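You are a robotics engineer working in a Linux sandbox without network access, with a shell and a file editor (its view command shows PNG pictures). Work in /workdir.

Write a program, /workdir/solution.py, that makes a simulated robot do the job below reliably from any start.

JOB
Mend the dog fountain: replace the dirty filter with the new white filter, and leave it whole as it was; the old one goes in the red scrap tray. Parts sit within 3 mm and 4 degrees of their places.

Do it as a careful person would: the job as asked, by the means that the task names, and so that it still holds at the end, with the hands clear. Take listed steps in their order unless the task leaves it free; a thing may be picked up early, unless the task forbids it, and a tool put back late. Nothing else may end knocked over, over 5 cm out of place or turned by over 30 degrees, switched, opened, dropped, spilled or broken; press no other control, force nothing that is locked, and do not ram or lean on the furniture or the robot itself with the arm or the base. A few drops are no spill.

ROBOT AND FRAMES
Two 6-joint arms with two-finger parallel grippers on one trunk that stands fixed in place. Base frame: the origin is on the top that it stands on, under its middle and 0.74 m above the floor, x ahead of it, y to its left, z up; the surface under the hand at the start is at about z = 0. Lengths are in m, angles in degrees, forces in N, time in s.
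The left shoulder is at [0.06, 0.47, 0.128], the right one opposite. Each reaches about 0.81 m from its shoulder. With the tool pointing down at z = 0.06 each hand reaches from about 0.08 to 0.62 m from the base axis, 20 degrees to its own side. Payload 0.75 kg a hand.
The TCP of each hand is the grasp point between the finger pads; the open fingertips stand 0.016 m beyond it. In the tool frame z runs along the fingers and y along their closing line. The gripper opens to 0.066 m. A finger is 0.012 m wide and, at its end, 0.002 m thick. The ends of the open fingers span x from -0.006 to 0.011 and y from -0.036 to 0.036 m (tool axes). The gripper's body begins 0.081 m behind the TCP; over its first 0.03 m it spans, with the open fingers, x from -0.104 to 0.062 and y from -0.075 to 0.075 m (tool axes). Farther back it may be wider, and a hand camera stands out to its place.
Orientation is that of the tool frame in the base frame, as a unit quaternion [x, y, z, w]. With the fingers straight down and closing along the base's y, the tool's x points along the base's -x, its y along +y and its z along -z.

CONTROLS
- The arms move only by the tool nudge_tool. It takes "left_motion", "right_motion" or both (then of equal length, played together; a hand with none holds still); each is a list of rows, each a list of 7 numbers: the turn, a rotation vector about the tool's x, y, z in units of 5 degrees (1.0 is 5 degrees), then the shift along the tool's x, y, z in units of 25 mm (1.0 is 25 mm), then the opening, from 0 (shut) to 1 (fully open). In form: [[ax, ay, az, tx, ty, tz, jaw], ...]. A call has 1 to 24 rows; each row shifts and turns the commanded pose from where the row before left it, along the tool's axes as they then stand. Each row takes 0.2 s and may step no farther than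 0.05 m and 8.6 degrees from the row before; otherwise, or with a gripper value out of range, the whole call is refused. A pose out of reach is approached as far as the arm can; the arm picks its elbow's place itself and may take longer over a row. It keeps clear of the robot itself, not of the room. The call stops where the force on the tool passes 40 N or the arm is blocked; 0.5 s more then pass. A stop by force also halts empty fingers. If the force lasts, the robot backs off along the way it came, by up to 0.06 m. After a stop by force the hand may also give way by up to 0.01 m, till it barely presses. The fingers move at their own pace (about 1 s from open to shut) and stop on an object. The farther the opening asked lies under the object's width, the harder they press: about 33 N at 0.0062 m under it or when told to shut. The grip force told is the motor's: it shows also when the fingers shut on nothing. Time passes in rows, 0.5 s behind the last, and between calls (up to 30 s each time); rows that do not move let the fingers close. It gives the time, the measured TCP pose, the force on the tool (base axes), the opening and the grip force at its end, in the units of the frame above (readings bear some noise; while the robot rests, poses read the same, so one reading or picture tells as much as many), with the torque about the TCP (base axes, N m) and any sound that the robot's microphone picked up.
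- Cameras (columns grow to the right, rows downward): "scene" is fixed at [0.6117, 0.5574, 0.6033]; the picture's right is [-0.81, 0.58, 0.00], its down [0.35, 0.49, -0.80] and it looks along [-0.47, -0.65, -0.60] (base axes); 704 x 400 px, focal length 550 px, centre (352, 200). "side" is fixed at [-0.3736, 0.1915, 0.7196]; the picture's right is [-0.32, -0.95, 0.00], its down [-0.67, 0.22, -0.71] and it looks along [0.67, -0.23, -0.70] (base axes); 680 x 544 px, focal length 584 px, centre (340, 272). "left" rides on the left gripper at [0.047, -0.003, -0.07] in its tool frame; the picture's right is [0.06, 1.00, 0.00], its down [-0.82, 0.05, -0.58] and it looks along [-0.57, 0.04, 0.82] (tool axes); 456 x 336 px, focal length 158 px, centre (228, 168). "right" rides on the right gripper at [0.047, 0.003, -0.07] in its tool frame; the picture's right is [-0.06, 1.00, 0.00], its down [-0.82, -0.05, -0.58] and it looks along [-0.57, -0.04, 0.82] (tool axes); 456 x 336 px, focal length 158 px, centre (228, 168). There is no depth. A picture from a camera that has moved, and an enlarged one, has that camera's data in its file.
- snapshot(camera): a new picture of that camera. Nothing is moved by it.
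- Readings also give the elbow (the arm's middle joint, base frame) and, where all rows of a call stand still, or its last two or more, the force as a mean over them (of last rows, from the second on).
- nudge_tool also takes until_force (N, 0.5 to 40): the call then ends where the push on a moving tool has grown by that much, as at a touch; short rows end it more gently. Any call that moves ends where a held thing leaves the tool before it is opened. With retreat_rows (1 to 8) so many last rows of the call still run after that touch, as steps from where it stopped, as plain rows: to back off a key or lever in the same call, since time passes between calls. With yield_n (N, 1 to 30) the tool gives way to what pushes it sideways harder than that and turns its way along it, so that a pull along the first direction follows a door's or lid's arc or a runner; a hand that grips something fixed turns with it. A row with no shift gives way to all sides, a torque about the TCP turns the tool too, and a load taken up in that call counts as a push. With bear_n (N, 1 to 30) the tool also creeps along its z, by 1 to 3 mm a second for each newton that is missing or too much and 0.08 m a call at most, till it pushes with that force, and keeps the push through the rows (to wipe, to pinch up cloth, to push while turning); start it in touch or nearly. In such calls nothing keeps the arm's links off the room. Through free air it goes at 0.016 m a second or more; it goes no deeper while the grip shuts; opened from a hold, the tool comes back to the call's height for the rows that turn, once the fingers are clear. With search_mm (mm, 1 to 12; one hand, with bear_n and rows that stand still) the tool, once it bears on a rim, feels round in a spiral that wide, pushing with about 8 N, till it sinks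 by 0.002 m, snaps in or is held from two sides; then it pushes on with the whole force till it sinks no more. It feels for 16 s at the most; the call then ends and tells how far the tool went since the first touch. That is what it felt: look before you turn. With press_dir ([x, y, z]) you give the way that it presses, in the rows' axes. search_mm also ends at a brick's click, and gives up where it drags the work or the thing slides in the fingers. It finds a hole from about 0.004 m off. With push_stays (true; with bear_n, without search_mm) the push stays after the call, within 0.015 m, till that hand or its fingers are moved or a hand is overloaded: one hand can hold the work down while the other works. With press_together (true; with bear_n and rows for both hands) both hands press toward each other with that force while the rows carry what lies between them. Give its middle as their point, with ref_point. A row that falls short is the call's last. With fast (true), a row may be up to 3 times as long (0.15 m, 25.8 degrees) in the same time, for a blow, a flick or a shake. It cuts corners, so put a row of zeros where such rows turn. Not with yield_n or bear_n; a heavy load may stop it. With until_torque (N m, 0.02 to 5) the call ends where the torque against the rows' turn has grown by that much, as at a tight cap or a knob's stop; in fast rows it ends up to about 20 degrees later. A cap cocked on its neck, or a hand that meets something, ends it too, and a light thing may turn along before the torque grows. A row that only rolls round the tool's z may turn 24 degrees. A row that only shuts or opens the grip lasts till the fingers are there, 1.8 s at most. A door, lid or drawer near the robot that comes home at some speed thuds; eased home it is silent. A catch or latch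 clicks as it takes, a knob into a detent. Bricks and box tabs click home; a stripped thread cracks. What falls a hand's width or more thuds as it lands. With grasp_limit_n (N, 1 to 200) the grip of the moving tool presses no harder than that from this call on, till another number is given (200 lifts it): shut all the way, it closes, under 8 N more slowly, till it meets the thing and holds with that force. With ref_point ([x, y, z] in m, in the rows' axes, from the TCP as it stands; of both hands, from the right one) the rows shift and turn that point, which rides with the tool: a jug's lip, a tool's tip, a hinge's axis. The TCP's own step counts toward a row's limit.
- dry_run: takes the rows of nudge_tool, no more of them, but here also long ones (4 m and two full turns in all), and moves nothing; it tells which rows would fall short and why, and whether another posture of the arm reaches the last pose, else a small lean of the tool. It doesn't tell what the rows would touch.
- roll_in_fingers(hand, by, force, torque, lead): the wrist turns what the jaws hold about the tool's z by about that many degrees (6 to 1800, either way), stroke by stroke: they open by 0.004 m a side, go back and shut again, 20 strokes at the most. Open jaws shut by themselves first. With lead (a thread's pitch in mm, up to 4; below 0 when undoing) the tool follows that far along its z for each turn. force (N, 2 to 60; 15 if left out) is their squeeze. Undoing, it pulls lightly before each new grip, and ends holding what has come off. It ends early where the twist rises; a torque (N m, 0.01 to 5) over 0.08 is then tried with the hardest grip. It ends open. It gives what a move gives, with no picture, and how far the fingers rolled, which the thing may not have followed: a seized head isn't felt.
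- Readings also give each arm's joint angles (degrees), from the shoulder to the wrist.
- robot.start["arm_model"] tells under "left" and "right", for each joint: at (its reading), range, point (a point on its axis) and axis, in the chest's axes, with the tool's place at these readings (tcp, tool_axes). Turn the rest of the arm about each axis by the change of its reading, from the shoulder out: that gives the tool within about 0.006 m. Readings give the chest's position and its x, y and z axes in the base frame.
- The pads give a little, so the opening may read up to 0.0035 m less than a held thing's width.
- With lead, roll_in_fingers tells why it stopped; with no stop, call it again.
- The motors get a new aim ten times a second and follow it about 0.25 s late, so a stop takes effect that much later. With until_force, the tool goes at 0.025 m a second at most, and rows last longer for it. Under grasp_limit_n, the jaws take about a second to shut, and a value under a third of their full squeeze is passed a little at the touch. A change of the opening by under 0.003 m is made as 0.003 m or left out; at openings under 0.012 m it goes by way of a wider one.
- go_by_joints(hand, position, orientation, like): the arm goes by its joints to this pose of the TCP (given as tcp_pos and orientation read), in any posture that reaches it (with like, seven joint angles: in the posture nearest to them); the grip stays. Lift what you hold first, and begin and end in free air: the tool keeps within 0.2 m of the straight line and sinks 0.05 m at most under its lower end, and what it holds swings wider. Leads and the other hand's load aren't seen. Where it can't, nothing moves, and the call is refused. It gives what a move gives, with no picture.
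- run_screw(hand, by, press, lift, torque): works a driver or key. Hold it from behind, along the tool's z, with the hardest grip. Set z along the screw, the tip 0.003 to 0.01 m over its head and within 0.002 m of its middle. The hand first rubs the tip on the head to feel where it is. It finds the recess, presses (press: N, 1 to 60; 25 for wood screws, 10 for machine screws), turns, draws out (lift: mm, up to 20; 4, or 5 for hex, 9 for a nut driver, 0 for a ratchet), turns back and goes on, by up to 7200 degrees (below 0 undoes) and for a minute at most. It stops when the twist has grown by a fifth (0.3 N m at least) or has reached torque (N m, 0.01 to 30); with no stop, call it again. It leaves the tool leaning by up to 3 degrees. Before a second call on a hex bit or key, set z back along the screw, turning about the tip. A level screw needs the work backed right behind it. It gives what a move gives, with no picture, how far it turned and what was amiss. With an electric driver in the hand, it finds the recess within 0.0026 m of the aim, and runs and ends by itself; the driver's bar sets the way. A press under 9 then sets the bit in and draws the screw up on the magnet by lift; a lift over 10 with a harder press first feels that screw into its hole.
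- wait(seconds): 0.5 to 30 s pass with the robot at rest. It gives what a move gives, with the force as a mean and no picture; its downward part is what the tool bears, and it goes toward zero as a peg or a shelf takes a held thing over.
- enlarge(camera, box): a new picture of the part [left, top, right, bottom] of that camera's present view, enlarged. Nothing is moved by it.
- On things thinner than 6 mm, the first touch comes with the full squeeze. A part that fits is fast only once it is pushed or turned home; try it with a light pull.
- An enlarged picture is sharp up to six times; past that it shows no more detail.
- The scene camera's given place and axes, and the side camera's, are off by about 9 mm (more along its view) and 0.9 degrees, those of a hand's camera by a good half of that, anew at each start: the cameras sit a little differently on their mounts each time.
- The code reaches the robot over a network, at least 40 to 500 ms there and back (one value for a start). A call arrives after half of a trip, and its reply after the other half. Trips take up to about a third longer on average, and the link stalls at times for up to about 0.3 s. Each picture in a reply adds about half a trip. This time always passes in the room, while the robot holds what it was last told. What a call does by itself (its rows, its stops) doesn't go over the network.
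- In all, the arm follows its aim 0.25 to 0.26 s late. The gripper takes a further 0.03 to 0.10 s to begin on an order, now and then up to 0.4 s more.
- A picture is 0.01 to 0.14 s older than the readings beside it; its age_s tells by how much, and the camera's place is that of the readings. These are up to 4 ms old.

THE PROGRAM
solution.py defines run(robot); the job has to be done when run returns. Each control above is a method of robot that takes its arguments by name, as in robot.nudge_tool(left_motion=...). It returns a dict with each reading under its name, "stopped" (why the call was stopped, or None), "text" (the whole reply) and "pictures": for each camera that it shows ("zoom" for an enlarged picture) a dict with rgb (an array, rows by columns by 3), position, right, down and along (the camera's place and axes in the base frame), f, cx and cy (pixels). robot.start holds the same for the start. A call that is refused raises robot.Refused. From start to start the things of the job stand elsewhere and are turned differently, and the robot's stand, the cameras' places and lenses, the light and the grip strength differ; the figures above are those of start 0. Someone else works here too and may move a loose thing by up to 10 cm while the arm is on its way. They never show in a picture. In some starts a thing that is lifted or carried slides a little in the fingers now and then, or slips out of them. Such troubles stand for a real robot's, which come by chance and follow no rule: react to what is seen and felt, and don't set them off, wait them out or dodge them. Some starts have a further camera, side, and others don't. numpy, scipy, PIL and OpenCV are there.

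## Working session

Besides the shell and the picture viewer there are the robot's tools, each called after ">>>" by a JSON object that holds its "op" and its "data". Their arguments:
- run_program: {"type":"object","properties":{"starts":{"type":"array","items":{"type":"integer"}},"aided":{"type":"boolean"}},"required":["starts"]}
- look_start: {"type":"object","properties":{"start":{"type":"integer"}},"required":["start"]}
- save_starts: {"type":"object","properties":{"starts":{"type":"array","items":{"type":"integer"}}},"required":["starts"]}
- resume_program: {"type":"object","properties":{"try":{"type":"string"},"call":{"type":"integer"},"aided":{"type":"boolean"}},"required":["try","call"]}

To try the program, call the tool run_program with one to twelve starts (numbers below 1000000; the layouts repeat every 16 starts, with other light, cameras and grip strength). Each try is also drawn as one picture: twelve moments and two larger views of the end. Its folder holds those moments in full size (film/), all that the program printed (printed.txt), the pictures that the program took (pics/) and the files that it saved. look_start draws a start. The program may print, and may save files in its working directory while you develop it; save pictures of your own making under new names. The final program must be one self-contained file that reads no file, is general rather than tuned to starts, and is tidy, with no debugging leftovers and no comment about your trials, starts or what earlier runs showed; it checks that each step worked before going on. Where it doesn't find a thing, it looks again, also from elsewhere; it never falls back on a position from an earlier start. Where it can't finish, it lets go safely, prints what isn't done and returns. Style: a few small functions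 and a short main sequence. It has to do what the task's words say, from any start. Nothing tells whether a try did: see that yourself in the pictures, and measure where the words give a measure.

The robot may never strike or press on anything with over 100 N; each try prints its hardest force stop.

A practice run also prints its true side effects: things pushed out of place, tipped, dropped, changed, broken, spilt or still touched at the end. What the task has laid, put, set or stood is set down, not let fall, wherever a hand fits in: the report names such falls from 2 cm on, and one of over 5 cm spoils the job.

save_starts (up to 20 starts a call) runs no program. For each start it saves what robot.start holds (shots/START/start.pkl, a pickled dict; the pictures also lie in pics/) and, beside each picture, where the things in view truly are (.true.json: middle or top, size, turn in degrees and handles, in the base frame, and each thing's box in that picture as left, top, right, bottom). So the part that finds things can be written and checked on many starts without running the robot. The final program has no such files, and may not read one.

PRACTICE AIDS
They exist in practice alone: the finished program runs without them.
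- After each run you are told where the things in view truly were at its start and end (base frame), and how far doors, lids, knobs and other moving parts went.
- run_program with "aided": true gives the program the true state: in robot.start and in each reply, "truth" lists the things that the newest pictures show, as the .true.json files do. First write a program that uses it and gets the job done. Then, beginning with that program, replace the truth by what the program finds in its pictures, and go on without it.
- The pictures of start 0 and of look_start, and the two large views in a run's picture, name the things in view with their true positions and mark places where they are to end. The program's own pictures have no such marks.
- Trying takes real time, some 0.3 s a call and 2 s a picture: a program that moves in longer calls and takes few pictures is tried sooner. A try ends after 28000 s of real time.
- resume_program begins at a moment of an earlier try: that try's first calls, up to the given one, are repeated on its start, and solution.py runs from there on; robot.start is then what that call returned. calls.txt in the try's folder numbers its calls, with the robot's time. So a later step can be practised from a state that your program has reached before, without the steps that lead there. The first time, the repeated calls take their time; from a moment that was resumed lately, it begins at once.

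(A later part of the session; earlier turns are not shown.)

```bash
cd /workdir; ls runs | tail -15; cat dev/p2_hand.py
```

```text
041_start26
042_start8
043_start26
044_start26
045_start8
046_start26
046_start27
046_start33
046_start34
046_start35
046_start36
046_start37
046_start38
046_start39
046_start40


# ---------------------------------------------------------------- cameras and hands

TIP = np.array([0.004, 0.0, 0.016])     # middle of the fingertips, in the tool frame
TIP_CORNER = np.array([0.0095, 0.033, 0.016])
FINGER = MM * np.array([[11, -0.5, 17], [11, 3, 17], [-2, -0.5, 17], [20, 8, -28], [20, 50, -28],
                        [20, 50, -55], [-30, 50, -55], [-30, 3, -45]])
WRIST_LENGTH, ARM_REACH = 0.216, 0.58
HOVER, LOOKOUT, TRUNK_BERTH = 0.2, 0.33, 0.16


class Trouble(Exception):
    """A step did not work; it may be tried again."""


class Camera:
    """A fixed camera."""

    def __init__(self, robot, name):
        self.robot, self.name, self.lens = robot, name, View(robot.start["pictures"][name])

    def mounted(self, view):
        return view

    def look(self, point=None, radius=0.0):
        """The whole picture, or a close-up of what lies within the radius round a point."""
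        lens, size = self.mounted(self.lens), np.array(self.lens.image.shape[1::-1])
        share = 1.0 if point is None else max(2.3 * radius * lens.f / max(lens.depth(point), 0.01) / size[1], 1 / 6)
        if share > 0.8:
            return self.mounted(View(self.robot.snapshot(camera=self.name)["pictures"][self.name]))
        corner = np.clip(lens.project(point) - share * size / 2, 0, size * (1 - share))
        box = [int(v) for v in (*corner, *(corner + share * size))]
        return self.mounted(View(self.robot.enlarge(camera=self.name, box=box)["pictures"]["zoom"]))

    def measure(self, part, guess, **options):
        return fit(self.look(guess.at(part.height / 2), part.radius + 0.015), part, guess, **options)


class Hand(Camera):
    """One arm with its camera. Its places are those of the fingertips; its axes allow for the droop that was seen."""

    def __init__(self, robot, name):
        super().__init__(robot, name)
        self.reading = robot.start
        self.shoulder = np.add(robot.start["chest position"], robot.start["arm_model"][name]["point"][1])
        self.jaw, self.lean, self.heard_snap = 1.0, 0.0, False
        self.held = None                    # the part in the fingers
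        self.grip = None                    # and its pose in the tool frame
        self.droop = Rotation.identity()    # in the axes of the arm's upright plane
        self.mount = np.zeros(3)            # how far the camera sits from its given place
        self.camera = self.read_axes.inv().apply([self.lens.origin - self.tcp, *self.lens.axes])

    @property
    def tcp(self):
        return np.array(self.reading[f"{self.name}_tcp_pos"])

    @property
    def read_axes(self):
        return Rotation.from_quat(self.reading[f"{self.name}_orientation"])

    @property
    def opening(self):
        return self.reading[f"{self.name}_grip_width"]

    @property
    def force(self):
        return np.array(self.reading[f"{self.name}_contact_force"])

    @property
    def lost_grip(self):
        return self.held is not None and self.opening < self.held.width - 0.008

    @property
    def axes(self):
        return self.correction(self.tcp) * self.read_axes

    @property
    def tip(self):
        return self.tcp + self.axes.apply(TIP)

    @property
    def load(self):
        """The pose of the held part."""
        return Pose(self.tcp + self.axes.apply(self.grip.foot), self.axes.apply(self.grip.axis))

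    def note_grip(self, pose):
        self.grip = Pose(*self.axes.inv().apply([pose.foot - self.tcp, pose.axis]))

    def facing(self, point):
        x, y, _ = point - self.shoulder
        return Rotation.from_euler("z", np.arctan2(y, x))

    def correction(self, point):
        return self.facing(point) * self.droop * self.facing(point).inv()

    def stance(self, point, lean):
        """Fingers down, closing across the arm, leaning away from the shoulder."""
        return self.facing(point) * Rotation.from_euler("y", 180 - lean, degrees=True)

    def lean_for(self, *points):
        """The least lean with which the hand can hover over all the points and work there."""
        for lean in range(0, 45, 3):
            backs = [-self.stance(point, lean).apply(UP) for point in points]
            wrists = [flat(point) + above + WRIST_LENGTH * back
                      for point, back in zip(points, backs) for above in (0.13 * UP, HOVER * back / back[2])]
            if np.linalg.norm(wrists - self.shoulder, axis=1).max() < ARM_REACH:
                break
        return lean

    def rows(self, tip, axes, step):
        goal = tip - axes.apply(TIP)
        turn = (self.read_axes.inv() * self.correction(goal).inv() * axes).as_rotvec()
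        count = int(max(np.linalg.norm(goal - self.tcp) / step, np.degrees(np.linalg.norm(turn)) / 6)) + 1
        on_the_way = self.read_axes * Rotation.from_rotvec(np.outer(np.arange(count), turn / count))
        return [[*map(float, np.degrees(turn) / 5 / count), *map(float, shift / 0.025 / count), self.jaw]
                for shift in on_the_way.inv().apply(goal - self.tcp)]

    def nudge(self, rows, **options):
        """Run rows; tells why they were stopped, if they were."""
        for first in range(0, len(rows), 24):
            self.reading = self.robot.nudge_tool(**{f"{self.name}_motion": rows[first:first + 24]}, **options)
            self.heard_snap |= any(line.startswith("heard") and "snap" in line for line in self.reading["text"].splitlines())
            if self.lost_grip:
                raise Trouble(f"the {self.held.name} slipped out of the fingers")
            if self.reading["stopped"]:
                return self.reading["stopped"]

    def move(self, tip, axes=None, within=0.02, step=0.03):
        """Go in a straight line, then make up for what the soft joints fell short by."""
        axes = self.axes if axes is None else axes
        for _ in range(4):
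            if reason := self.nudge(self.rows(tip, axes, step)):
                raise Trouble(f"the {self.name} arm was {reason}")
            if np.linalg.norm(self.tip - tip) < within:
                return
        if np.linalg.norm(self.tip - tip) > 0.02:
            raise Trouble(f"the {self.name} hand does not get to its place")

    def shift(self, by, step=0.005, **options):
        """Go a short way without turning, since the joints' friction makes a small turn into a drift."""
        self.nudge(self.rows(self.tip + by, self.axes, step), **options)

    def rise(self, height):
        if self.tip[2] < height - 0.01:
            self.move(flat(self.tip) + height * UP, step=0.015)

    def travel(self, tip, axes):
        """Move, giving the robot's trunk a berth."""
        way = tip - self.tip
        share = -flat(self.tip) @ way / max(flat(way) @ way, 1e-9)
        nearest = self.tip + share * way
        if 0.1 < share < 0.9 and np.linalg.norm(flat(nearest)) < TRUNK_BERTH - 0.01:
            turn = Rotation.from_rotvec(share * (axes * self.axes.inv()).as_rotvec())
            self.move(1.05 * TRUNK_BERTH * unit(flat(nearest)) + nearest[2] * UP, turn * self.axes)
        self.move(tip, axes)

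    def hover(self, point):
        """Go where the camera has a free view of a point on the table."""
        beyond, lean = (0.05, self.lean + 6) if self.held else (0.0, self.lean)
        axes = self.stance(point, lean)
        tip = flat(point) - axes.apply([beyond, 0, HOVER / np.cos(np.radians(lean))])
        if np.linalg.norm(tip - self.tip) > 0.02 or (axes * self.axes.inv()).magnitude() > 0.08:
            self.rise(HOVER)
            self.travel(tip, axes)

    def look_out(self, heading):
        """Go high up near the shoulder, facing so many degrees toward the robot's other side."""
        out = Rotation.from_euler("z", -np.sign(self.shoulder[1]) * heading, degrees=True).apply([0.24, 0, 0])
        tip = flat(self.shoulder) + out + LOOKOUT * UP
        if np.linalg.norm(tip - self.tip) > 0.03:
            self.rise(HOVER)
            self.travel(tip, self.stance(tip, 14))

    def holding_at(self, foot):
        """The fingertips' place and the axes that stand the held part upright at a point."""
        axes = self.stance(foot, self.lean)
        axes = swing(axes.apply(self.grip.axis), UP) * axes
        return foot + axes.apply(TIP - self.grip.foot), axes

    def set_jaw(self, jaw, then=None, **options):
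        """Open or shut the fingers, and with no pause go a further way slowly, if one is given."""
        self.jaw = jaw
        onward = [] if then is None else self.rows(self.tip + then, self.axes, 0.002)
        self.nudge([[0, 0, 0, 0, 0, 0, jaw]] + onward, **options)

    def mounted(self, view):
        view.origin = self.tcp + self.axes.apply(self.camera[0] + self.mount)
        view.axes = self.axes.apply(self.camera[1:])
        for side in (-1, 1):
            view.hide(self.tcp + self.axes.apply((FINGER + [0, self.opening / 2, 0]) * [1, side, 1]))
        return view

    def look_past_load(self):
        """A wide picture of what lies beyond the held part; notes how that part now sits in the fingers."""
        view = self.look()
        if self.held:
            self.note_grip(fit(view, self.held, self.load, slack=(0.01, 12)) or self.load)
            view.hide(self.held.cloud(self.load))
        return view

    def level_by(self, pose):
        """Learn the droop from the seen pose of a part that stands level, and return that pose put right."""
        turn, facing = swing(pose.axis, UP), self.facing(self.tcp)
        self.droop = facing.inv() * turn * facing * self.droop
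        return Pose(self.tcp + turn.apply(pose.foot - self.tcp), UP, pose.score)

    def find_fingertips(self):
        """Learn where the camera sits from the open fingertips, seen against something lighter."""
        corners = self.tcp + self.axes.apply(TIP_CORNER * [[1, -1, 1], [1, 1, 1]])
        view = self.look(corners.mean(0), 0.036)
        grey, expected = view.image.mean(2), view.project(corners)
        dark = grey < np.mean([np.median(grey[view.clear == 0]), np.median(grey[:int(expected[:, 1].min())])])
        labels, _ = ndimage.label(ndimage.binary_opening(dark, iterations=2))
        rows, columns = np.indices(grey.shape)
        pixels = []
        for side, corner in zip((-1, 1), expected):
            near = np.hypot(columns - corner[0], rows - corner[1]) < 0.2 * view.f
            near &= side * (columns - expected[:, 0].mean()) > 0
            finger = near & (labels == np.bincount(labels[near & (view.clear == 0)], minlength=2)[1:].argmax() + 1)
            row, column = np.unravel_index(np.argmax(np.where(finger, -0.8 * side * columns - rows, -np.inf)), grey.shape)
            pixels.append([column, row])
        across = np.cross(view.rays(np.array(pixels))[:, None], np.eye(3)).reshape(6, 3)
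        wanted = (across.reshape(2, 3, 3) @ (corners - view.origin)[:, :, None]).ravel()
        shift = np.linalg.lstsq(across, wanted, rcond=None)[0]
        mount = self.mount + self.axes.inv().apply(shift)
        if np.linalg.norm(across @ shift - wanted) < 0.0012 and np.linalg.norm(mount) < 0.025:
            self.mount = mount
```

```bash
cd /workdir; cat dev/p3_job.py
```

```text
# ---------------------------------------------------------------- the workplace

HEADINGS = (85, 25)
ROUGH = dict(reach=0.012, slack=(0.03, 12))


class Bench:
    """The robot, and what it has seen of the table."""

    def __init__(self, robot):
        self.robot = robot
        self.hands = [Hand(robot, name) for name in ("left", "right")]
        self.cameras = [Camera(robot, name) for name in ("scene", "side") if name in robot.start["pictures"]]
        self.places = {}    # where each part was last seen or put
        self.room = None    # how far the bare table stretches round each cell of the grid
        self.shunned = []   # spots at which putting a part down did not work
        self.spout_in_bell = False

    def place(self, part):
        if part not in self.places:
            self.search(part)
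        return self.places[part].foot

    def sight(self, camera, part):
        """Look the part up in a wide picture and bear it out in a close-up."""
        view = camera.look_past_load() if isinstance(camera, Hand) else camera.look()
        for guess in candidates(view, part)[:6]:
            if pose := guess if part is TRAY else camera.measure(part, guess, **ROUGH):
                return pose

    def viewpoints(self, hands):
        yield from self.cameras
        for hand in hands:
            for heading in HEADINGS:
                hand.look_out(heading)
                yield hand

    def search(self, part):
        for camera in self.viewpoints(self.hands):
            if pose := self.sight(camera, part):
                self.places[part] = pose
                return
        raise Trouble(f"the {part.name} is nowhere to be seen")

    def hand_for(self, *parts):
        """The hand that best reaches all these parts; the other one gets out of the way."""
        points = [self.place(part) for part in parts]
        hand, other = sorted(self.hands, key=lambda hand: max(gap(hand.shoulder, point) for point in points))
        other.look_out(0)
        hand.lean = hand.lean_for(*points)
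        return hand

    def approach(self, hand, part):
        """Hover over the part and measure it; look round for it if it has gone."""
        for _ in range(4):
            hand.lean = max(hand.lean, hand.lean_for(self.place(part)))
            hand.hover(self.place(part))
            guess = self.places[part]
            pose = part is not TRAY and hand.measure(part, guess, **ROUGH) or self.sight(hand, part)
            if not pose:
                self.search(part)
                raise Trouble(f"the {part.name} has moved")
            self.places[part] = pose
            if gap(pose.foot, guess.foot) < 0.035:
                return pose
        raise Trouble(f"the {part.name} can't be made out from above")

    def survey(self, hand, part):
        """Measure the dish or the open bowl of the fountain closely, and true up the hand's camera by it."""
        pose = self.approach(hand, part)
        hand.find_fingertips()
        pose = hand.measure(part, pose, reach=0.008, slack=(0.02, 10))
        if not pose or pose.score < 0.68:
            raise Trouble(f"the {part.name} can't be seen clearly")
        pose = self.places[part] = hand.level_by(pose)
        self.places[BOWL] = Pose(pose.at(-part.seat))
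        return pose

    def map_table(self, hand):
        views = (camera.look() for camera in self.viewpoints([hand]))
        bare = np.any([np.prod(from_above(view, colours(view)["wood"], 0), axis=0) > 0.5 for view in views], axis=0)
        self.room = ndimage.distance_transform_edt(ndimage.binary_closing(bare, iterations=2)) * CELL

    def free_spot(self, hand, part):
        """A bare place near the fountain, with room for the part and the hand."""
        room, taken = self.room, dict(self.places)
        if part is BELL:    # the dish comes off next and needs the most room
            taken[DISH] = Pose(self.free_spot(hand, DISH))
        for other, pose in taken.items():
            berth = {BOWL: 0.11, NEW_FILTER: 0.1, TRAY: 0.085}.get(other, other.radius - 0.02)
            if other is not part:
                room = np.minimum(room, gap(GRID, pose.foot) - berth)
        reach = gap(GRID, hand.shoulder)
        clear_of_trunk = np.hypot(GRID[..., 0].clip(0), GRID[..., 1]) > TRUNK_BERTH
        room = room * ((0.22 < reach) & (reach < 0.5) & clear_of_trunk)
        worth = room.clip(None, max(0.09, part.radius + 0.04)) - 0.06 * gap(GRID, self.place(BOWL))
        worth -= sum(0.05 * (gap(GRID, spot) < 0.08) for spot in self.shunned)
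        best = np.unravel_index(np.argmax(np.where(room > part.radius + 0.015, worth, -1)), room.shape)
        if room[best] <= part.radius + 0.015:
            raise Trouble(f"there is no room to put the {part.name} down")
        return GRID[best]


# ---------------------------------------------------------------- handling

def close_in(bench, hand, part, hold):
    """Bring the open fingers round the part to a height over its underside, looking again on the way."""
    pose = bench.approach(hand, part)
    top = SPOUT_TOP - DISH.seat if part is DISH else part.height
    for height, within, reach in ((top + 0.02, 0.005, 0.01), (hold + 0.004, 0.003, 0.004), (hold, 0.002, None)):
        hand.move(pose.at(height), swing(UP, pose.axis) * hand.stance(pose.foot, hand.lean), within, 0.015)
        if reach and not (pose := hand.measure(part, pose, reach=reach)):
            raise Trouble(f"the {part.name} is no longer where it was")
    bench.places[part] = pose
    return pose


def pick_up(bench, hand, part):
    """Grip the part and draw it up at once, before its catch can take again, giving way so as not to drag the spout."""
    hand.note_grip(close_in(bench, hand, part, part.hold))
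    lift = hand.facing(hand.tip).apply([0.002, 0, 0.035])
    hand.set_jaw(0.0, then=lift, yield_n=1)
    if abs(hand.opening - part.width) > 0.005:
        raise Trouble(f"the fingers did not get hold of the {part.name}")
    if hand.force[2] < -13:
        hand.shift(-lift)
        raise Trouble(f"the {part.name} does not come free")
    hand.held = part
    hand.look_past_load()


def carry(hand, spot, height):
    """Take the held part to over a spot, with its underside at a height."""
    hand.rise(hand.tip[2] + height - hand.load.foot[2])
    hand.travel(*hand.holding_at(flat(spot) + height * UP))
    hand.look_past_load()


def let_go(bench, hand):
    if hand.held:
        bench.places[hand.held], hand.held = hand.load, None
    hand.set_jaw(1.0)
    hand.move(hand.tip + 0.05 * UP, step=0.01)


def touch_down(hand, spot):
    """Lower the held part toward a spot till it bears on something; tells how far over the spot that is."""
    hand.move(*hand.holding_at(spot + 0.07 * UP), within=0.005)
    for _ in range(4):
        before = hand.tip[2]
        hand.shift(spot - 0.02 * UP - hand.load.foot, 0.004, until_force=6)
        if hand.load.foot[2] < spot[2] + 0.005 or before - hand.tip[2] < 0.0015:
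            break
    return hand.load.foot[2] - spot[2]


def set_aside(bench, hand):
    """Stand the held part on the table. A bell that bears early has brought the spout along, and stands on that."""
    spot, table = bench.free_spot(hand, hand.held), bench.place(BOWL)[2]
    bench.shunned.append(spot)
    carry(hand, spot, table + (SPOUT_TOP if hand.held is BELL else STEM_TOP) + 0.025)
    short = touch_down(hand, spot + table * UP)
    if hand.held is BELL and abs(short - SPOUT_UNDER_BELL) < 0.015:
        bench.spout_in_bell = True
    elif short > 0.012:
        raise Trouble(f"something is in the way of the {hand.held.name}")
    bench.shunned.pop()
    let_go(bench, hand)


def glide(hand, foot, step, limit=np.inf):
    """Ease the held part down the upright to a point, steering after each short step, or till the push passes a limit."""
    for _ in range(20):
        if hand.load.foot[2] < foot[2] + step / 2 or hand.force[2] > limit:
            return
        hand.shift(0.8 * flat(foot - hand.load.foot) - step * UP)


def put_on_peg(hand, base_part, base, peg):
    """Line the held part up over a peg by sight and lower it to its seat; lift it and begin again if it catches."""
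    over, seat = peg - base_part.seat, hand.held.seat - base_part.seat
    carry(hand, base.foot, base.at(over)[2] + 0.025)
    hand.heard_snap = False
    for offset in [0, *0.0015 * spokes(UP, 5)]:
        hand.move(*hand.holding_at(base.at(over + 0.028)), step=0.005)
        for clearance, step in ((0.014, 0.005), (0.003, 0.0025)):
            base = Pose((fit(hand.look_past_load(), base_part, base, slack=(0.004, 1.5)) or base).foot)
            glide(hand, base.at(over + clearance) + offset, step)
        if gap(base.foot + offset, hand.load.foot) < 0.0015:
            limit = hand.force[2] + 6
            glide(hand, base.at(over - 0.008) + offset, 0.0025, limit)
            glide(hand, base.at(seat - 0.005) + offset, 0.004, limit)
            if hand.load.foot[2] < base.at(seat)[2] + 0.005:
                return base.at(seat)
        hand.shift((base.at(over + 0.02) - hand.load.foot)[2] * UP)
        hand.look_past_load()
    raise Trouble(f"the {hand.held.name} does not go on")


def push_down(hand):
    """Push till a snap is heard, steering so that the push stays straight, and ease off again."""
    start = aim = hand.tip
    for _ in range(24):
        if hand.heard_snap or hand.force[2] > 34 or hand.tip[2] < start[2] - 0.012:
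            break
        step = flat(0.8 * (start - hand.tip) + 0.3 * MM * hand.force) - 0.003 * UP
        hand.shift(step)
        aim = aim + step
    hand.shift(hand.tip - aim, 0.01)


def press_home(bench, hand, part):
    for _ in range(3):
        if not hand.heard_snap:
            close_in(bench, hand, part, PRESS_HOLD[part])
            hand.set_jaw(0.0)
            push_down(hand)
            let_go(bench, hand)
    if not hand.heard_snap:
        raise Trouble(f"the {part.name} has not snapped in")


def check_seat(bench, hand, part, home):
    view = hand.look(home, part.radius + 0.02)
    view.hide(STEM.cloud(Pose(home - part.seat * UP)))
    pose = fit(view, part, Pose(home))
    if not pose or abs(pose.foot[2] - home[2]) > 0.005 or gap(pose.foot, home) > 0.006 or angle(pose.axis, UP) > 6:
        raise Trouble(f"the {part.name} does not sit in its place")


# ---------------------------------------------------------------- the steps

def size_up(bench):
    for hand in bench.hands:
        hand.look_out(0)
    for part in (NEW_FILTER, TRAY):
        bench.search(part)
    hand = bench.hand_for(DISH)
    dish = bench.survey(hand, DISH)
    for part in (BELL, OLD_FILTER):
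        bench.places[part] = Pose(dish.at(part.seat - DISH.seat))
    bench.map_table(hand)


def take_off(bench, part):
    hand = bench.hand_for(part, BOWL)
    pick_up(bench, hand, part)
    set_aside(bench, hand)


def scrap_old_filter(bench):
    hand = bench.hand_for(OLD_FILTER, TRAY, BOWL)
    table = bench.survey(hand, BOWL).foot[2]
    pick_up(bench, hand, OLD_FILTER)
    tray = bench.approach(hand, TRAY)
    carry(hand, tray.foot, table + 0.08)
    if touch_down(hand, flat(tray.foot) + (table + TRAY_FLOOR) * UP) > 0.01:
        raise Trouble("the dirty filter does not get down into the tray")
    let_go(bench, hand)
    if gap(bench.approach(hand, OLD_FILTER).foot, bench.approach(hand, TRAY).foot) > 0.04:
        raise Trouble("the dirty filter is not in the tray")


def put_in(bench, part):
    base_part, peg = BOWL, STEM_TOP
    if part is BELL:
        base_part, peg = DISH, COLLAR_TOP + SPOUT_UNDER_BELL if bench.spout_in_bell else SPOUT_TOP
    if gap(bench.place(part), bench.place(BOWL)) < BOWL.radius + part.radius:
        take_off(bench, part)
    hand = bench.hand_for(part, base_part)
    base = bench.survey(hand, base_part)
    pick_up(bench, hand, part)
    home = put_on_peg(hand, base_part, base, peg)
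    let_go(bench, hand)
    check_seat(bench, hand, part, home)
    if part is BELL or part is DISH and not bench.spout_in_bell:
        press_home(bench, hand, part)


def recover(bench):
    """Free the hands after a step went wrong."""
    for hand in bench.hands:
        if hand.lost_grip:
            bench.places[hand.held], hand.held = Pose(flat(hand.load.foot)), None
        if hand.held:
            set_aside(bench, hand)
        elif hand.jaw < 1:
            hand.set_jaw(1.0)
        hand.rise(HOVER)


def attempt(bench, step, *parts):
    for _ in range(8):
        try:
            recover(bench)
            step(bench, *parts)
            return True
        except (Trouble, bench.robot.Refused) as trouble:
            print(f"Trouble: {trouble}.")
    return False


STEPS = [("find the fountain, the white filter and the tray", size_up),
         ("take the bell off", take_off, BELL),
         ("take the dish off", take_off, DISH),
         ("put the dirty filter in the tray", scrap_old_filter),
         ("put the white filter in", put_in, NEW_FILTER),
         ("put the dish back and press its spout home", put_in, DISH),
         ("press the bell back on", put_in, BELL)]


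def withdraw(bench):
    for hand in bench.hands:
        hand.look_out(0)


def run(robot):
    bench = Bench(robot)
    for done, (_, *step) in enumerate(STEPS):
        if not attempt(bench, *step):
            print("Not done:", "; ".join(name for name, *_ in STEPS[done:]))
            break
    attempt(bench, withdraw)
```

```bash
cd /workdir; head -80 runs/046_start35/log.txt | cut -c1-220
```

```text
[1 3s]         . l 12 [ 13.5 322.7 -82.7] -> [300.9 471.8 342.7] [1.5, -0.9, -0.3] 0.0659 
[2 7s]         . r 13 [  26.4 -358.2  -84. ] -> [ 297.6 -472.1  340.8] [0.9, 1.6, 0.0] 0.0659 
[2 7s] > search  white filter
[2 7s] > sight  scene white filter
[4 7s]       fit#0 white filter [138.4 163.8   5.9] ax[0.1 0.1] s0.99 moved [ 3.4 -5.2  0.9] -true [ 1.5  2.8 -2.1] tilt 0
[4 7s] < sight [138.4 163.8   5.9] ax[0.1 0.1] s0.99
[4 7s] < search [138.4 163.8   5.9] ax[0.1 0.1] s0.99
[4 7s] > search  scrap tray
[4 7s] > sight  scene scrap tray
[5 7s] < sight [ 18. 205.   0.] ax[0. 0.] s0.94
[5 7s] < search [ 18. 205.   0.] ax[0. 0.] s0.94
[5 7s] > search  dish
[5 7s] > sight  scene dish
[7 7s]       fit#1 dish [213.5 -43.4  54.5] ax[0.  0.1] s1.00 moved [-5.5  9.6 -7.5] -true [-4.5  9.7 -7.5] tilt 0
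[7 7s] < sight [213.5 -43.4  54.5] ax[0.  0.1] s1.00
[7 7s] < search [213.5 -43.4  54.5] ax[0.  0.1] s1.00
[7 7s] > survey  right dish
[8 13s]         . r 16 [-139.6  384.9  128. ] -> [220.7 -43.5 210.9] [-2.0, -7.7, -3.0] 0.0659 
[9 13s]       fit#2 dish [221.5 -79.5  74. ] ax[1.4 1.8] s0.95 moved [  8.  -36.1  19.5] -true [  3.8 -26.   12. ] tilt 0
[10 14s]         . r 2 [ 29.3 -13.8  -4.5] -> [222.3 -69.  213.1] [2.9, 9.0, 2.4] 0.0659 
[11 14s]       fit#3 dish [221.  -78.5  73.2] ax[1.5 1.8] s1.00 moved [-0.5  1.  -0.8] -true [  3.3 -25.1  11.2] tilt 0
[13 14s]       fit#4 dish [221.  -78.3  73. ] ax[1.5 1.9] s1.00 moved [ 0.1  0.2 -0.2] -true [  3.4 -24.8  11. ] tilt 0
[13 14s] < survey ([224.6 -73.6  72.8] ax[0. 0.] s1.00, array([0., 0., 0.]), array([-0.6, -2.3, -0. ]))
[16 18s]         . r 9 [ 178.9   97.2 -148. ] -> [  80.4 -236.6  348.8] [1.1, 2.0, 2.4] 0.0659 
[18 22s]         . r 11 [   6.1 -226.6   -2.5] -> [ 272.7 -371.2  344.6] [-2.1, -1.9, -3.7] 0.0659 
[19 22s] > pick_up  right bell
[20 25s]         . r 12 [-164.   241.3  138.9] -> [238.2 -71.  215.5] [-2.9, -7.4, -3.0] 0.0659 
[21 25s]       fit#5 bell [223.1 -73.8 128.1] ax[0.4 0.6] s0.97 moved [-1.5 -0.2 -0.2] -true [  5.2 -20.6  11.1] tilt 0
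[22 27s]         . r 2 [ 2.7 12.6 25.9] -> [227.2 -66.  192.6] [2.2, 2.7, 3.1] 0.0659 
[23 28s]         . r 1 [3.9 0.6 3.1] -> [225.  -68.  187.3] [2.0, 4.9, 2.1] 0.0659 
[24 28s]       fit#6 bell [224.3 -73.9 129. ] ax[0.5 0.2] s0.95 moved [ 1.3 -0.2  0.9] -true [  6.4 -20.9  12. ] tilt 0
[25 29s]         . r 3 [-0.3 -2.3 35.3] -> [223.7 -69.5 154.2] [1.3, 3.7, 1.2] 0.0659 
[26 30s]         . r 1 [-0.4 -2.5  2.2] -> [224.4 -68.6 151.4] [0.5, 3.9, 1.6] 0.0659 
[27 30s]       fit#7 bell [224.3 -74.  129.8] ax[-0.  -0.8] s0.89 moved [-0.  -0.   0.8] -true [  6.3 -21.1  12.8] tilt 0
[28 32s]         . r 1 [ 1.1 -2.1  2.6] -> [224.9 -70.7 144.3] [2.1, 7.4, 1.1] 0.0659 
[29 33s]         . r 1 [-0.3 -0.7 -4.6] -> [226.7 -71.7 147.4] [2.4, 4.4, 0.6] 0.0659 
[30 34s]         . r 1 [-0.7  1.3 -1.5] -> [227.  -71.2 148.7] [2.0, 4.5, -1.4] 0.0659 
[31 39s]         . r 19 [ -1.1   0.6 -35. ] -> [225.4 -71.5 187.3] [-1.7, -4.2, -2.7] 0.0 
[31 39s] TROUBLE the fingers did not get hold of the bell
[31 39s] bowl=[218, -53, 39]/0 white=[137, 161, 18]/0 dish=[218, -53, 75]/0 spout=[218, -53, 95]/0 bell=[218, -53, 130]/0 tray=[13, 205, 13]/0
[32 42s]         . r 1 [0. 0. 0.] -> [225.1 -72.9 187.6] [-1.0, -2.4, -1.1] 0.0659 
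[33 43s]         . r 2 [  0.7   0.6 -28.4] -> [226.4 -71.6 216.6] [-2.7, -4.9, -3.3] 0.0659 
[33 43s] > pick_up  right bell
[34 43s]       fit#8 bell [223.7 -73.9 127.5] ax[0.5 0.6] s0.95 moved [-0.6  0.1 -2.4] -true [  5.8 -20.7  10.5] tilt 0
[35 44s]         . r 2 [-2.4  0.9 27.5] -> [228.1 -68.2 197.6] [-0.8, 1.3, 2.5] 0.0659 
[36 45s]         . r 1 [1.9 1.5 8.6] -> [228.1 -69.3 188.8] [1.2, 1.1, 2.3] 0.0659 
[37 45s]       fit#9 bell [224.3 -74.  129.1] ax[0.4 0.2] s0.95 moved [ 0.6 -0.1  1.6] -true [  6.3 -20.9  12.1] tilt 0
[38 47s]         . r 3 [-0.2  1.1 36.8] -> [226.2 -71.4 152.7] [0.4, 1.2, 2.0] 0.0659 
[39 47s]       fit#10 bell [224.2 -74.2 130.2] ax[-0.  -0.7] s0.89 moved [-0.1 -0.2  1.1] -true [  6.2 -21.3  13.2] tilt 0
[40 48s]         . r 1 [-0.6  0.7  3.4] -> [224.7 -70.5 140.6] [3.1, 5.5, 1.0] 0.0659 
[41 49s]         . r 1 [ 0.2 -0.9 -8.7] -> [223.9 -72.2 143.1] [0.2, 0.8, -2.2] 0.0659 
[42 50s]         . r 1 [-1.8 -1.  -6.2] -> [224.8 -71.6 148.4] [1.0, -0.4, -2.7] 0.0659 
[43 55s]         . r 19 [ -0.8   0.5 -35. ] -> [223.7 -70.4 185.6] [-1.3, -1.5, -2.9] 0.0 
[43 55s] TROUBLE the fingers did not get hold of the bell
[43 55s] bowl=[218, -53, 39]/0 white=[137, 161, 18]/0 dish=[218, -53, 75]/0 spout=[218, -53, 95]/0 bell=[218, -53, 130]/0 tray=[13, 205, 13]/0
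[44 57s]         . r 1 [0. 0. 0.] -> [224.1 -70.  187.8] [-0.5, 0.3, -1.9] 0.0659 
[45 58s]         . r 2 [  0.7   0.5 -28.2] -> [223.8 -70.6 213.7] [-1.2, -1.6, -4.0] 0.0659 
[45 58s] > pick_up  right bell
[46 58s]       fit#11 bell [224.1 -73.8 127.8] ax[0.5 0.5] s0.94 moved [-0.1  0.4 -2.4] -true [  6.2 -20.7  10.8] tilt 0
[47 59s]         . r 2 [-2.6 -2.2 24.1] -> [226.6 -66.9 202.5] [0.3, 0.9, 2.4] 0.0659 
[48 60s]         . r 1 [ 2.5 -0.8 13.1] -> [226.6 -69.7 188.8] [-0.7, 0.7, 2.5] 0.0659 
[49 60s]       fit#12 bell [224.2 -73.8 129.4] ax[0.4 0.1] s0.97 moved [ 0.1 -0.   1.5] -true [  6.3 -20.8  12.4] tilt 0
[50 62s]         . r 3 [-1.1  0.  36.5] -> [226.2 -70.9 153.5] [-0.5, 1.2, 2.7] 0.0659 
[51 62s]       fit#13 bell [223.9 -74.  130.7] ax[ 0.1 -0.8] s0.88 moved [-0.2 -0.1  1.3] -true [  5.9 -21.1  13.7] tilt 0
[52 63s]         . r 1 [-0.3  0.7  3.8] -> [226.6 -70.  142.4] [2.1, 4.9, 0.9] 0.0659 
[53 64s]         . r 1 [ 1.2  1.  -7.3] -> [226.  -71.1 146.4] [1.6, 5.7, -0.3] 0.0659 
[54 65s]         . r 1 [-0.2  0.8 -3.3] -> [226.3 -72.6 147.1] [2.0, 3.0, -2.1] 0.0659 
[55 66s]         . r 1 [-1.5  1.6 -2.7] -> [225.9 -72.7 149.3] [0.6, 1.1, -1.7] 0.0659 
[56 71s]         . r 19 [ -0.8   0.6 -35. ] -> [222.8 -70.5 184.8] [-1.6, -2.0, -2.0] 0.0 
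[56 71s] TROUBLE the fingers did not get hold of the bell
[56 71s] bowl=[218, -53, 39]/0 white=[137, 161, 18]/0 dish=[218, -53, 75]/0 spout=[218, -53, 95]/0 bell=[218, -53, 130]/0 tray=[13, 205, 13]/0
[57 73s]         . r 1 [0. 0. 0.] -> [222.8 -70.7 186.2] [-1.3, -1.4, -1.7] 0.0659 
[58 74s]         . r 2 [  0.8   0.5 -29.8] -> [223.1 -70.6 215.5] [-0.8, -3.3, -3.4] 0.0659 
[58 74s] > pick_up  right bell
[59 74s]       fit#14 bell [224.3 -73.6 127.8] ax[0.5 0.4] s0.94 moved [ 0.4  0.3 -2.9] -true [  6.4 -20.5  10.8] tilt 0
[60 76s]         . r 2 [-3.2 -3.1 25.9] -> [226.7 -67.6 201.8] [-0.4, 1.5, 2.4] 0.0659 
[61 76s]         . r 1 [ 1.5 -0.7 12.4] -> [226.7 -68.5 189.2] [0.3, 1.1, 1.8] 0.0659 
[62 76s]       fit#15 bell [224.  -73.7 129. ] ax[0.4 0.2] s0.98 moved [-0.3 -0.1  1.2] -true [  6.1 -20.7  12. ] tilt 0
[63 78s]         . r 3 [-0.1 -0.3 37.2] -> [227.7 -70.5 152. ] [0.4, 0.6, 3.0] 0.0659 
[64 78s]       fit#16 bell [224.  -74.  130.2] ax[ 0.1 -0.8] s0.88 moved [ 0.  -0.2  1.2] -true [  6.1 -21.1  13.2] tilt 0
```

```bash
cd /workdir; ls runs/046_start35/ runs/046_start35/pics | head -40; cat dev/hooks.py; grep -h '< survey' runs/046_start*/log.txt | cut -c1-160 | head -80
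```

```text
runs/046_start35/:
calls.txt
film
film.png
log.txt
pics
printed.txt
recs.pkl
solution.py

runs/046_start35/pics:
000_left.json
000_left.png
000_right.json
000_right.png
000_scene.json
000_scene.png
000_side.json
000_side.png
004_scene.json
004_scene.png
005_zoom.json
005_zoom.png
006_scene.json
006_scene.png
007_scene.json
007_scene.png
008_zoom.json
008_zoom.png
010_zoom.json
010_zoom.png
013_zoom.json
013_zoom.png
014_zoom.json
014_zoom.png
015_zoom.json
015_zoom.png
016_scene.json
016_scene.png
017_side.json


# ---- development hooks
import pickle, traceback, time
np.set_printoptions(precision=1, suppress=True, linewidth=200)
Pose.__repr__ = lambda p: f"{np.round(p.foot*1000,1)} ax{np.round(np.degrees(p.axis[:2]),1)} s{p.score:.2f}"
Part.__repr__ = lambda p: p.name
Hand.__repr__ = Camera.__repr__ = lambda p: p.name
Bench.__repr__ = lambda p: ''
STATE = {'n': 0, 't': 0, 'truth': {}, 'recs': [], 'pic': None, 'lines': [], 'rep': None}
def log(*a): STATE['lines'].append(f"[{STATE['n']} {STATE['t']:.0f}s] " + ' '.join(map(str, a)))
def say(*a): log(*a); print(STATE['lines'][-1][:230])
NAMES = {'bell': 'fountain bell', 'dish': 'fountain drinking dish', 'bowl': 'dog fountain bowl', 'white filter': 'white filter', 'dirty filter': 'dirty filter'}
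def truths(): return ' '.join(f"{k.split()[0] if 'filter' in k else k.split()[-1]}={np.round(np.array(t['centre'])*1000).astype(int).tolist()}/{t.get('tilt')}" for k, t in STATE['truth'].items() if k in list(NAMES.values()) + ['fountain spout', 'red scrap tray'])
def recorded(f):
    def g(view, part, guess, *a, **k):
        result = f(view, part, guess, *a, **k); pose = result or Pose(guess.foot, guess.axis)
        t = STATE['truth'].get(NAMES[part.name]); extra = ''
        if t: extra = f"-true {np.round((pose.at(t['size'][2]/2)-t['centre'])*1000,1)} tilt {t['tilt']}"
        log(f'      fit#{len(STATE["recs"])}', part.name, pose, 'moved', (pose.foot - guess.foot) * 1000, extra)
        STATE['recs'].append(dict(n=STATE['n'], part=part.name, rings=len(part.rings), guess=(guess.foot, guess.axis), pose=(pose.foot, pose.axis, pose.score), truth=dict(STATE['truth']), args=(a, k),
            origin=view.origin, axes=view.axes, f=view.f, centre=view.centre, clear=np.packbits(view.clear > 0), png=cv2.imencode('.png', STATE['pic'][..., ::-1])[1]))
        return result
    return g
fit = recorded(fit)
def traced(f, after=None):
    def g(*a, **k):
        log('>', f.__name__, *[x * 1000 if isinstance(x, np.ndarray) else x for x in a])
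        r = f(*a, **k)
        if after: log('<', f.__name__, after(r, *a))
        return r
    return g
force = lambda h: h.reading[h.name + '_contact_force']
for _n, _a in dict(pick_up=lambda r, b, h, p: (h.grip, h.opening, h.lean), touch_down=lambda r, h, s, *a: ((h.load.foot - s) * 1000, force(h)), put_on_peg=None, press_home=None, push_down=lambda r, h: (h.heard_snap, h.opening), glide=lambda r, h, f, *a: ((h.load.foot - f) * 1000, force(h), truths().split(NAMES[h.held.name].split()[0 if 'filter' in h.held.name else -1] + '=')[-1][:22]), carry=lambda r, h, *a: (h.grip, h.opening),
                   let_go=lambda *a: truths()).items():
    globals()[_n] = traced(globals()[_n], _a)
for _n, _a in dict(search=lambda r, b, p: b.places[p], sight=lambda r, *a: r, free_spot=lambda r, *a: r * 1000, survey=lambda r, b, h, p: (r, h.mount * 1000, h.droop.as_rotvec(degrees=True))).items():
    setattr(Bench, _n, traced(getattr(Bench, _n), _a))
def _trouble(self, text): Exception.__init__(self, text); log('TROUBLE', text); say(truths())
Trouble.__init__ = _trouble
class Spy:
    def __init__(s, r): s.r = r; s.start = r.start; s.Refused = r.Refused; s.note(r.start)
    def note(s, rep):
        STATE['t'] = rep.get('t', STATE['t'])
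        for t in rep.get('truth', []): STATE['truth'][t['name']] = t
        for p in rep.get('pictures', {}).values(): STATE['pic'] = p['rgb']
    def __getattr__(s, k):
        def f(**kw):
            rep = getattr(s.r, k)(**kw); STATE['n'] += 1; s.note(rep)
            if k == 'nudge_tool':
                h = 'left' if 'left_motion' in kw else 'right'; m = np.array(kw[h + '_motion'])
                log('        .', h[0], len(m), m[:, 3:6].sum(0) * 25, '->', np.array(rep[h + '_tcp_pos']) * 1000, rep[h + '_contact_force'], rep[h + '_grip_width'], kw.get('until_force', ''))
            if rep.get('stopped'): (log('~') if 'as was asked' in rep['stopped'] else say('STOPPED', rep['stopped'][:150]))
            for l in rep.get('text', '').splitlines():
                if any(w in l for w in ('heard', 'slid', 'short')): (log if l in ('heard: pop', 'heard: snap', 'heard: snap, snap') or 'short by 0.0' in l else say)('TEXT', l)
            return rep
        return f
_run = run
def run(robot):
    try: _run(Spy(robot))
    except Exception: print(traceback.format_exc()[-900:])
    print('sounds:', [l.split('heard: ')[1] for l in STATE['lines'] if 'heard: ' in l])
    open('log.txt', 'w').write('\n'.join(STATE['lines']) + '\n')
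    pickle.dump(STATE['recs'], open('recs.pkl', 'wb'))
[11 10s] < survey ([185.5 -80.8  62.7] ax[0. 0.] s1.00, array([-3. ,  1.9,  1. ]), array([ 0.4, -0.2,  0. ]))
[61 77s] < survey ([184.6 -79.2   1.1] ax[0. 0.] s0.89, array([  9.8,  -5.9, -10.3]), array([-1.1,  0.3,  0. ]))
[96 117s] < survey ([184.7 -78.9   2. ] ax[0. 0.] s0.90, array([ 10. ,  -5.9, -10.7]), array([-1. ,  0.3,  0. ]))
[146 168s] < survey ([184.8 -81.5   1.1] ax[0. 0.] s0.94, array([-2.8,  2.1,  0.5]), array([ 0.5, -0.4,  0. ]))
[208 224s] < survey ([185.8 -80.7  62.1] ax[0. 0.] s1.00, array([-3.1,  2. ,  0.9]), array([ 0.4, -0.1, -0. ]))
[11 8s] < survey ([ 135.5 -110.6   60.6] ax[0. 0.] s1.00, array([-0.8,  1. ,  4.3]), array([-0.5,  0.3,  0. ]))
[62 81s] < survey ([ 135.5 -110.6   -1.2] ax[0. 0.] s0.94, array([-0.8,  1. ,  4.3]), array([-0.5,  0.1, -0. ]))
[92 121s] < survey ([ 135.7 -109.5   -1.3] ax[0. 0.] s0.89, array([-0.8,  1. ,  4.3]), array([-0.6,  0.2, -0. ]))
[135 165s] < survey ([ 134.8 -111.2   -0.5] ax[0. 0.] s0.93, array([0.3, 1.2, 3. ]), array([-0.5,  0.2, -0. ]))
[195 226s] < survey ([ 133.9 -111.1   61.6] ax[0. 0.] s1.00, array([0.3, 1.2, 3. ]), array([-0.5,  0.4,  0. ]))
[11 15s] < survey ([184.2 -72.6  59.5] ax[0. 0.] s1.00, array([ 9. , -5.3, -9. ]), array([ 2.5, -2.6,  0. ]))
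[62 109s] < survey ([172.3 -78.   -4.6] ax[0. 0.] s0.90, array([ 0.6, -1.3,  1.7]), array([-4. ,  1.3,  0. ]))
[93 161s] < survey ([171.3 -78.5  -3.9] ax[0. 0.] s0.92, array([ 0.6, -1.3,  2. ]), array([-3.9,  1.3, -0. ]))
[141 235s] < survey ([183.5 -74.1  -1.2] ax[0. 0.] s0.91, array([ 9. , -5.2, -8.7]), array([ 2.7, -2.4, -0. ]))
[204 322s] < survey ([184.8 -73.7  59.6] ax[0. 0.] s1.00, array([ 9.4, -5.2, -9.3]), array([ 2.4, -2.5, -0. ]))
[10 8s] < survey ([ 273.7 -115.5   66.9] ax[0. 0.] s1.00, array([0., 0., 0.]), array([ 4.2, -1.3, -0. ]))
[57 87s] < survey ([ 275.2 -113.8   -2.4] ax[0. 0.] s0.90, array([-1.7, -0.3,  7.6]), array([ 4. , -1.1, -0. ]))
[85 130s] < survey ([ 275.7 -112.9   -2.1] ax[0. 0.] s0.87, array([-1.8, -0.4,  7.9]), array([ 3.9, -1.2, -0. ]))
[130 186s] < survey ([ 275.4 -113.4   -2.3] ax[0. 0.] s0.87, array([-1.6, -0.4,  7.4]), array([ 4. , -1.2,  0. ]))
[149 215s] < survey ([ 274.9 -113.6   -2.7] ax[0. 0.] s0.87, array([-1.9, -0.4,  7.8]), array([ 3.9, -1.3,  0. ]))
[265 368s] < survey ([ 275.1 -113.8   -2.7] ax[0. 0.] s0.89, array([-1.8, -0.2,  7.7]), array([ 4. , -1.2,  0. ]))
[377 516s] < survey ([ 275.  -113.9   -2.1] ax[0. 0.] s0.86, array([-1.7, -0.2,  7.5]), array([ 4. , -1.1, -0. ]))
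[489 664s] < survey ([ 274.8 -115.    -2.3] ax[0. 0.] s0.88, array([-1.7, -0.2,  7.5]), array([ 4.2, -1.4,  0. ]))
[603 814s] < survey ([ 275.  -114.1   -2.8] ax[0. 0.] s0.88, array([-1.9, -0.4,  7.8]), array([ 4. , -1.2, -0. ]))
[619 840s] < survey ([ 275.  -114.2   -1.9] ax[0. 0.] s0.87, array([-1.4, -0.2,  7.1]), array([ 4. , -1.2, -0. ]))
[13 14s] < survey ([224.6 -73.6  72.8] ax[0. 0.] s1.00, array([0., 0., 0.]), array([-0.6, -2.3, -0. ]))
[10 7s] < survey ([ 176.8 -161.3   61.2] ax[0. 0.] s1.00, array([ 2.2, -2.9, -0. ]), array([-3. ,  0.6,  0. ]))
[60 78s] < survey ([ 176.7 -162.5    0.9] ax[0. 0.] s0.94, array([ 2.5, -2.9, -0.7]), array([-3. ,  0.8,  0. ]))
[87 114s] < survey ([ 176.9 -161.     0.5] ax[0. 0.] s0.89, array([ 2.3, -2.9, -0.2]), array([-3.1,  0.4, -0. ]))
[132 161s] < survey ([ 176.7 -161.8    0.7] ax[0. 0.] s0.92, array([ 2.5, -2.9, -0.7]), array([-3. ,  0.7,  0. ]))
[188 218s] < survey ([ 176.1 -161.8   61.9] ax[0. 0.] s1.00, array([ 2.5, -3. , -0.6]), array([-3.1,  1. ,  0. ]))
[198 233s] < survey ([ 175.5 -162.9   61.8] ax[0. 0.] s1.00, array([ 2.3, -2.9, -0.2]), array([-2.9,  0.9,  0. ]))
[11 12s] < survey ([187.8 -88.9  60.9] ax[0. 0.] s1.00, array([ 2.4,  0.5, -3.3]), array([-3.1,  0.5,  0. ]))
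[65 94s] < survey ([196.  -76.7  -0.8] ax[0. 0.] s0.85, array([-0.5, -3.7,  1.1]), array([ 5. , -1.5,  0. ]))
[98 139s] < survey ([195.  -77.2   0.7] ax[0. 0.] s0.87, array([-0.4, -3.7,  1.1]), array([ 4.8, -1.3, -0. ]))
[108 153s] < survey ([195.6 -77.1   1. ] ax[0. 0.] s0.86, array([-0.5, -3.7,  1. ]), array([ 4.8, -1.4, -0. ]))
[246 300s] < survey ([187.6 -88.1  -1. ] ax[0. 0.] s0.95, array([ 2.4,  0.5, -2.8]), array([-2.9,  0.4, -0. ]))
[304 365s] < survey ([187.2 -87.7  61.1] ax[0. 0.] s1.00, array([ 2.5,  0.5, -3.2]), array([-3.1,  0.6,  0. ]))
[11 14s] < survey ([188.5 -45.3  59.5] ax[0. 0.] s1.00, array([-4.8,  3. ,  5.8]), array([-0.2, -1. ,  0. ]))
[58 96s] < survey ([188.5 -39.6  -1.1] ax[0. 0.] s0.95, array([-3.7,  1.9,  4.1]), array([-3.5, -0.6,  0. ]))
[88 141s] < survey ([187.7 -40.   -1.7] ax[0. 0.] s0.91, array([-3.6,  1.9,  4.1]), array([-3.3, -0.5,  0. ]))
[134 205s] < survey ([188.  -44.8  -1.8] ax[0. 0.] s0.93, array([-4.6,  3.1,  5.7]), array([-0.1, -1. , -0. ]))
[193 280s] < survey ([187.  -44.4  58.6] ax[0. 0.] s1.00, array([-4.6,  3.2,  5.1]), array([-0.1, -1.2, -0. ]))
[11 10s] < survey ([173.5 -44.2  63.5] ax[0. 0.] s0.96, array([-1.8,  0.7,  1.1]), array([ 1.4, -0.5, -0. ]))
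[67 82s] < survey ([177.9 -43.7  -5.9] ax[0. 0.] s0.91, array([ 5.2,  4.1, -3.2]), array([-5.1, -2.2, -0. ]))
[95 115s] < survey ([178.3 -43.5  -4.6] ax[0. 0.] s0.89, array([ 5.3,  4.1, -3.4]), array([-4.9, -2.2, -0. ]))
[105 126s] < survey ([178.2 -42.9  -4.2] ax[0. 0.] s0.89, array([ 5.6,  4.1, -3.9]), array([-4.9, -2.2, -0. ]))
[156 177s] < survey ([172.3 -44.5  -1.2] ax[0. 0.] s0.91, array([-1.9,  0.7,  3.9]), array([ 1.6, -0.7,  0. ]))
[215 232s] < survey ([173.1 -44.1  60.7] ax[0. 0.] s1.00, array([-2. ,  0.8,  3.5]), array([ 1.3, -0.6,  0. ]))
[10 7s] < survey ([ 216.  -161.    58.6] ax[0. 0.] s1.00, array([-4.7, -2.6,  8.2]), array([ 2.4, -2.9, -0. ]))
[58 77s] < survey ([ 215.1 -162.    -2.6] ax[0. 0.] s0.91, array([-4.4, -2.5,  8.2]), array([ 2.4, -2.7, -0. ]))
[85 114s] < survey ([ 216.1 -161.2   -2.2] ax[0. 0.] s0.93, array([-4.6, -2.6,  8.6]), array([ 2.3, -2.6, -0. ]))
[128 159s] < survey ([ 216.2 -161.2   -2.8] ax[0. 0.] s0.91, array([-4.6, -2.7,  8.4]), array([ 2.3, -2.6, -0. ]))
[183 217s] < survey ([ 215.9 -160.6   58.8] ax[0. 0.] s1.00, array([-4.7, -2.7,  8.3]), array([ 2.3, -2.7, -0. ]))
```

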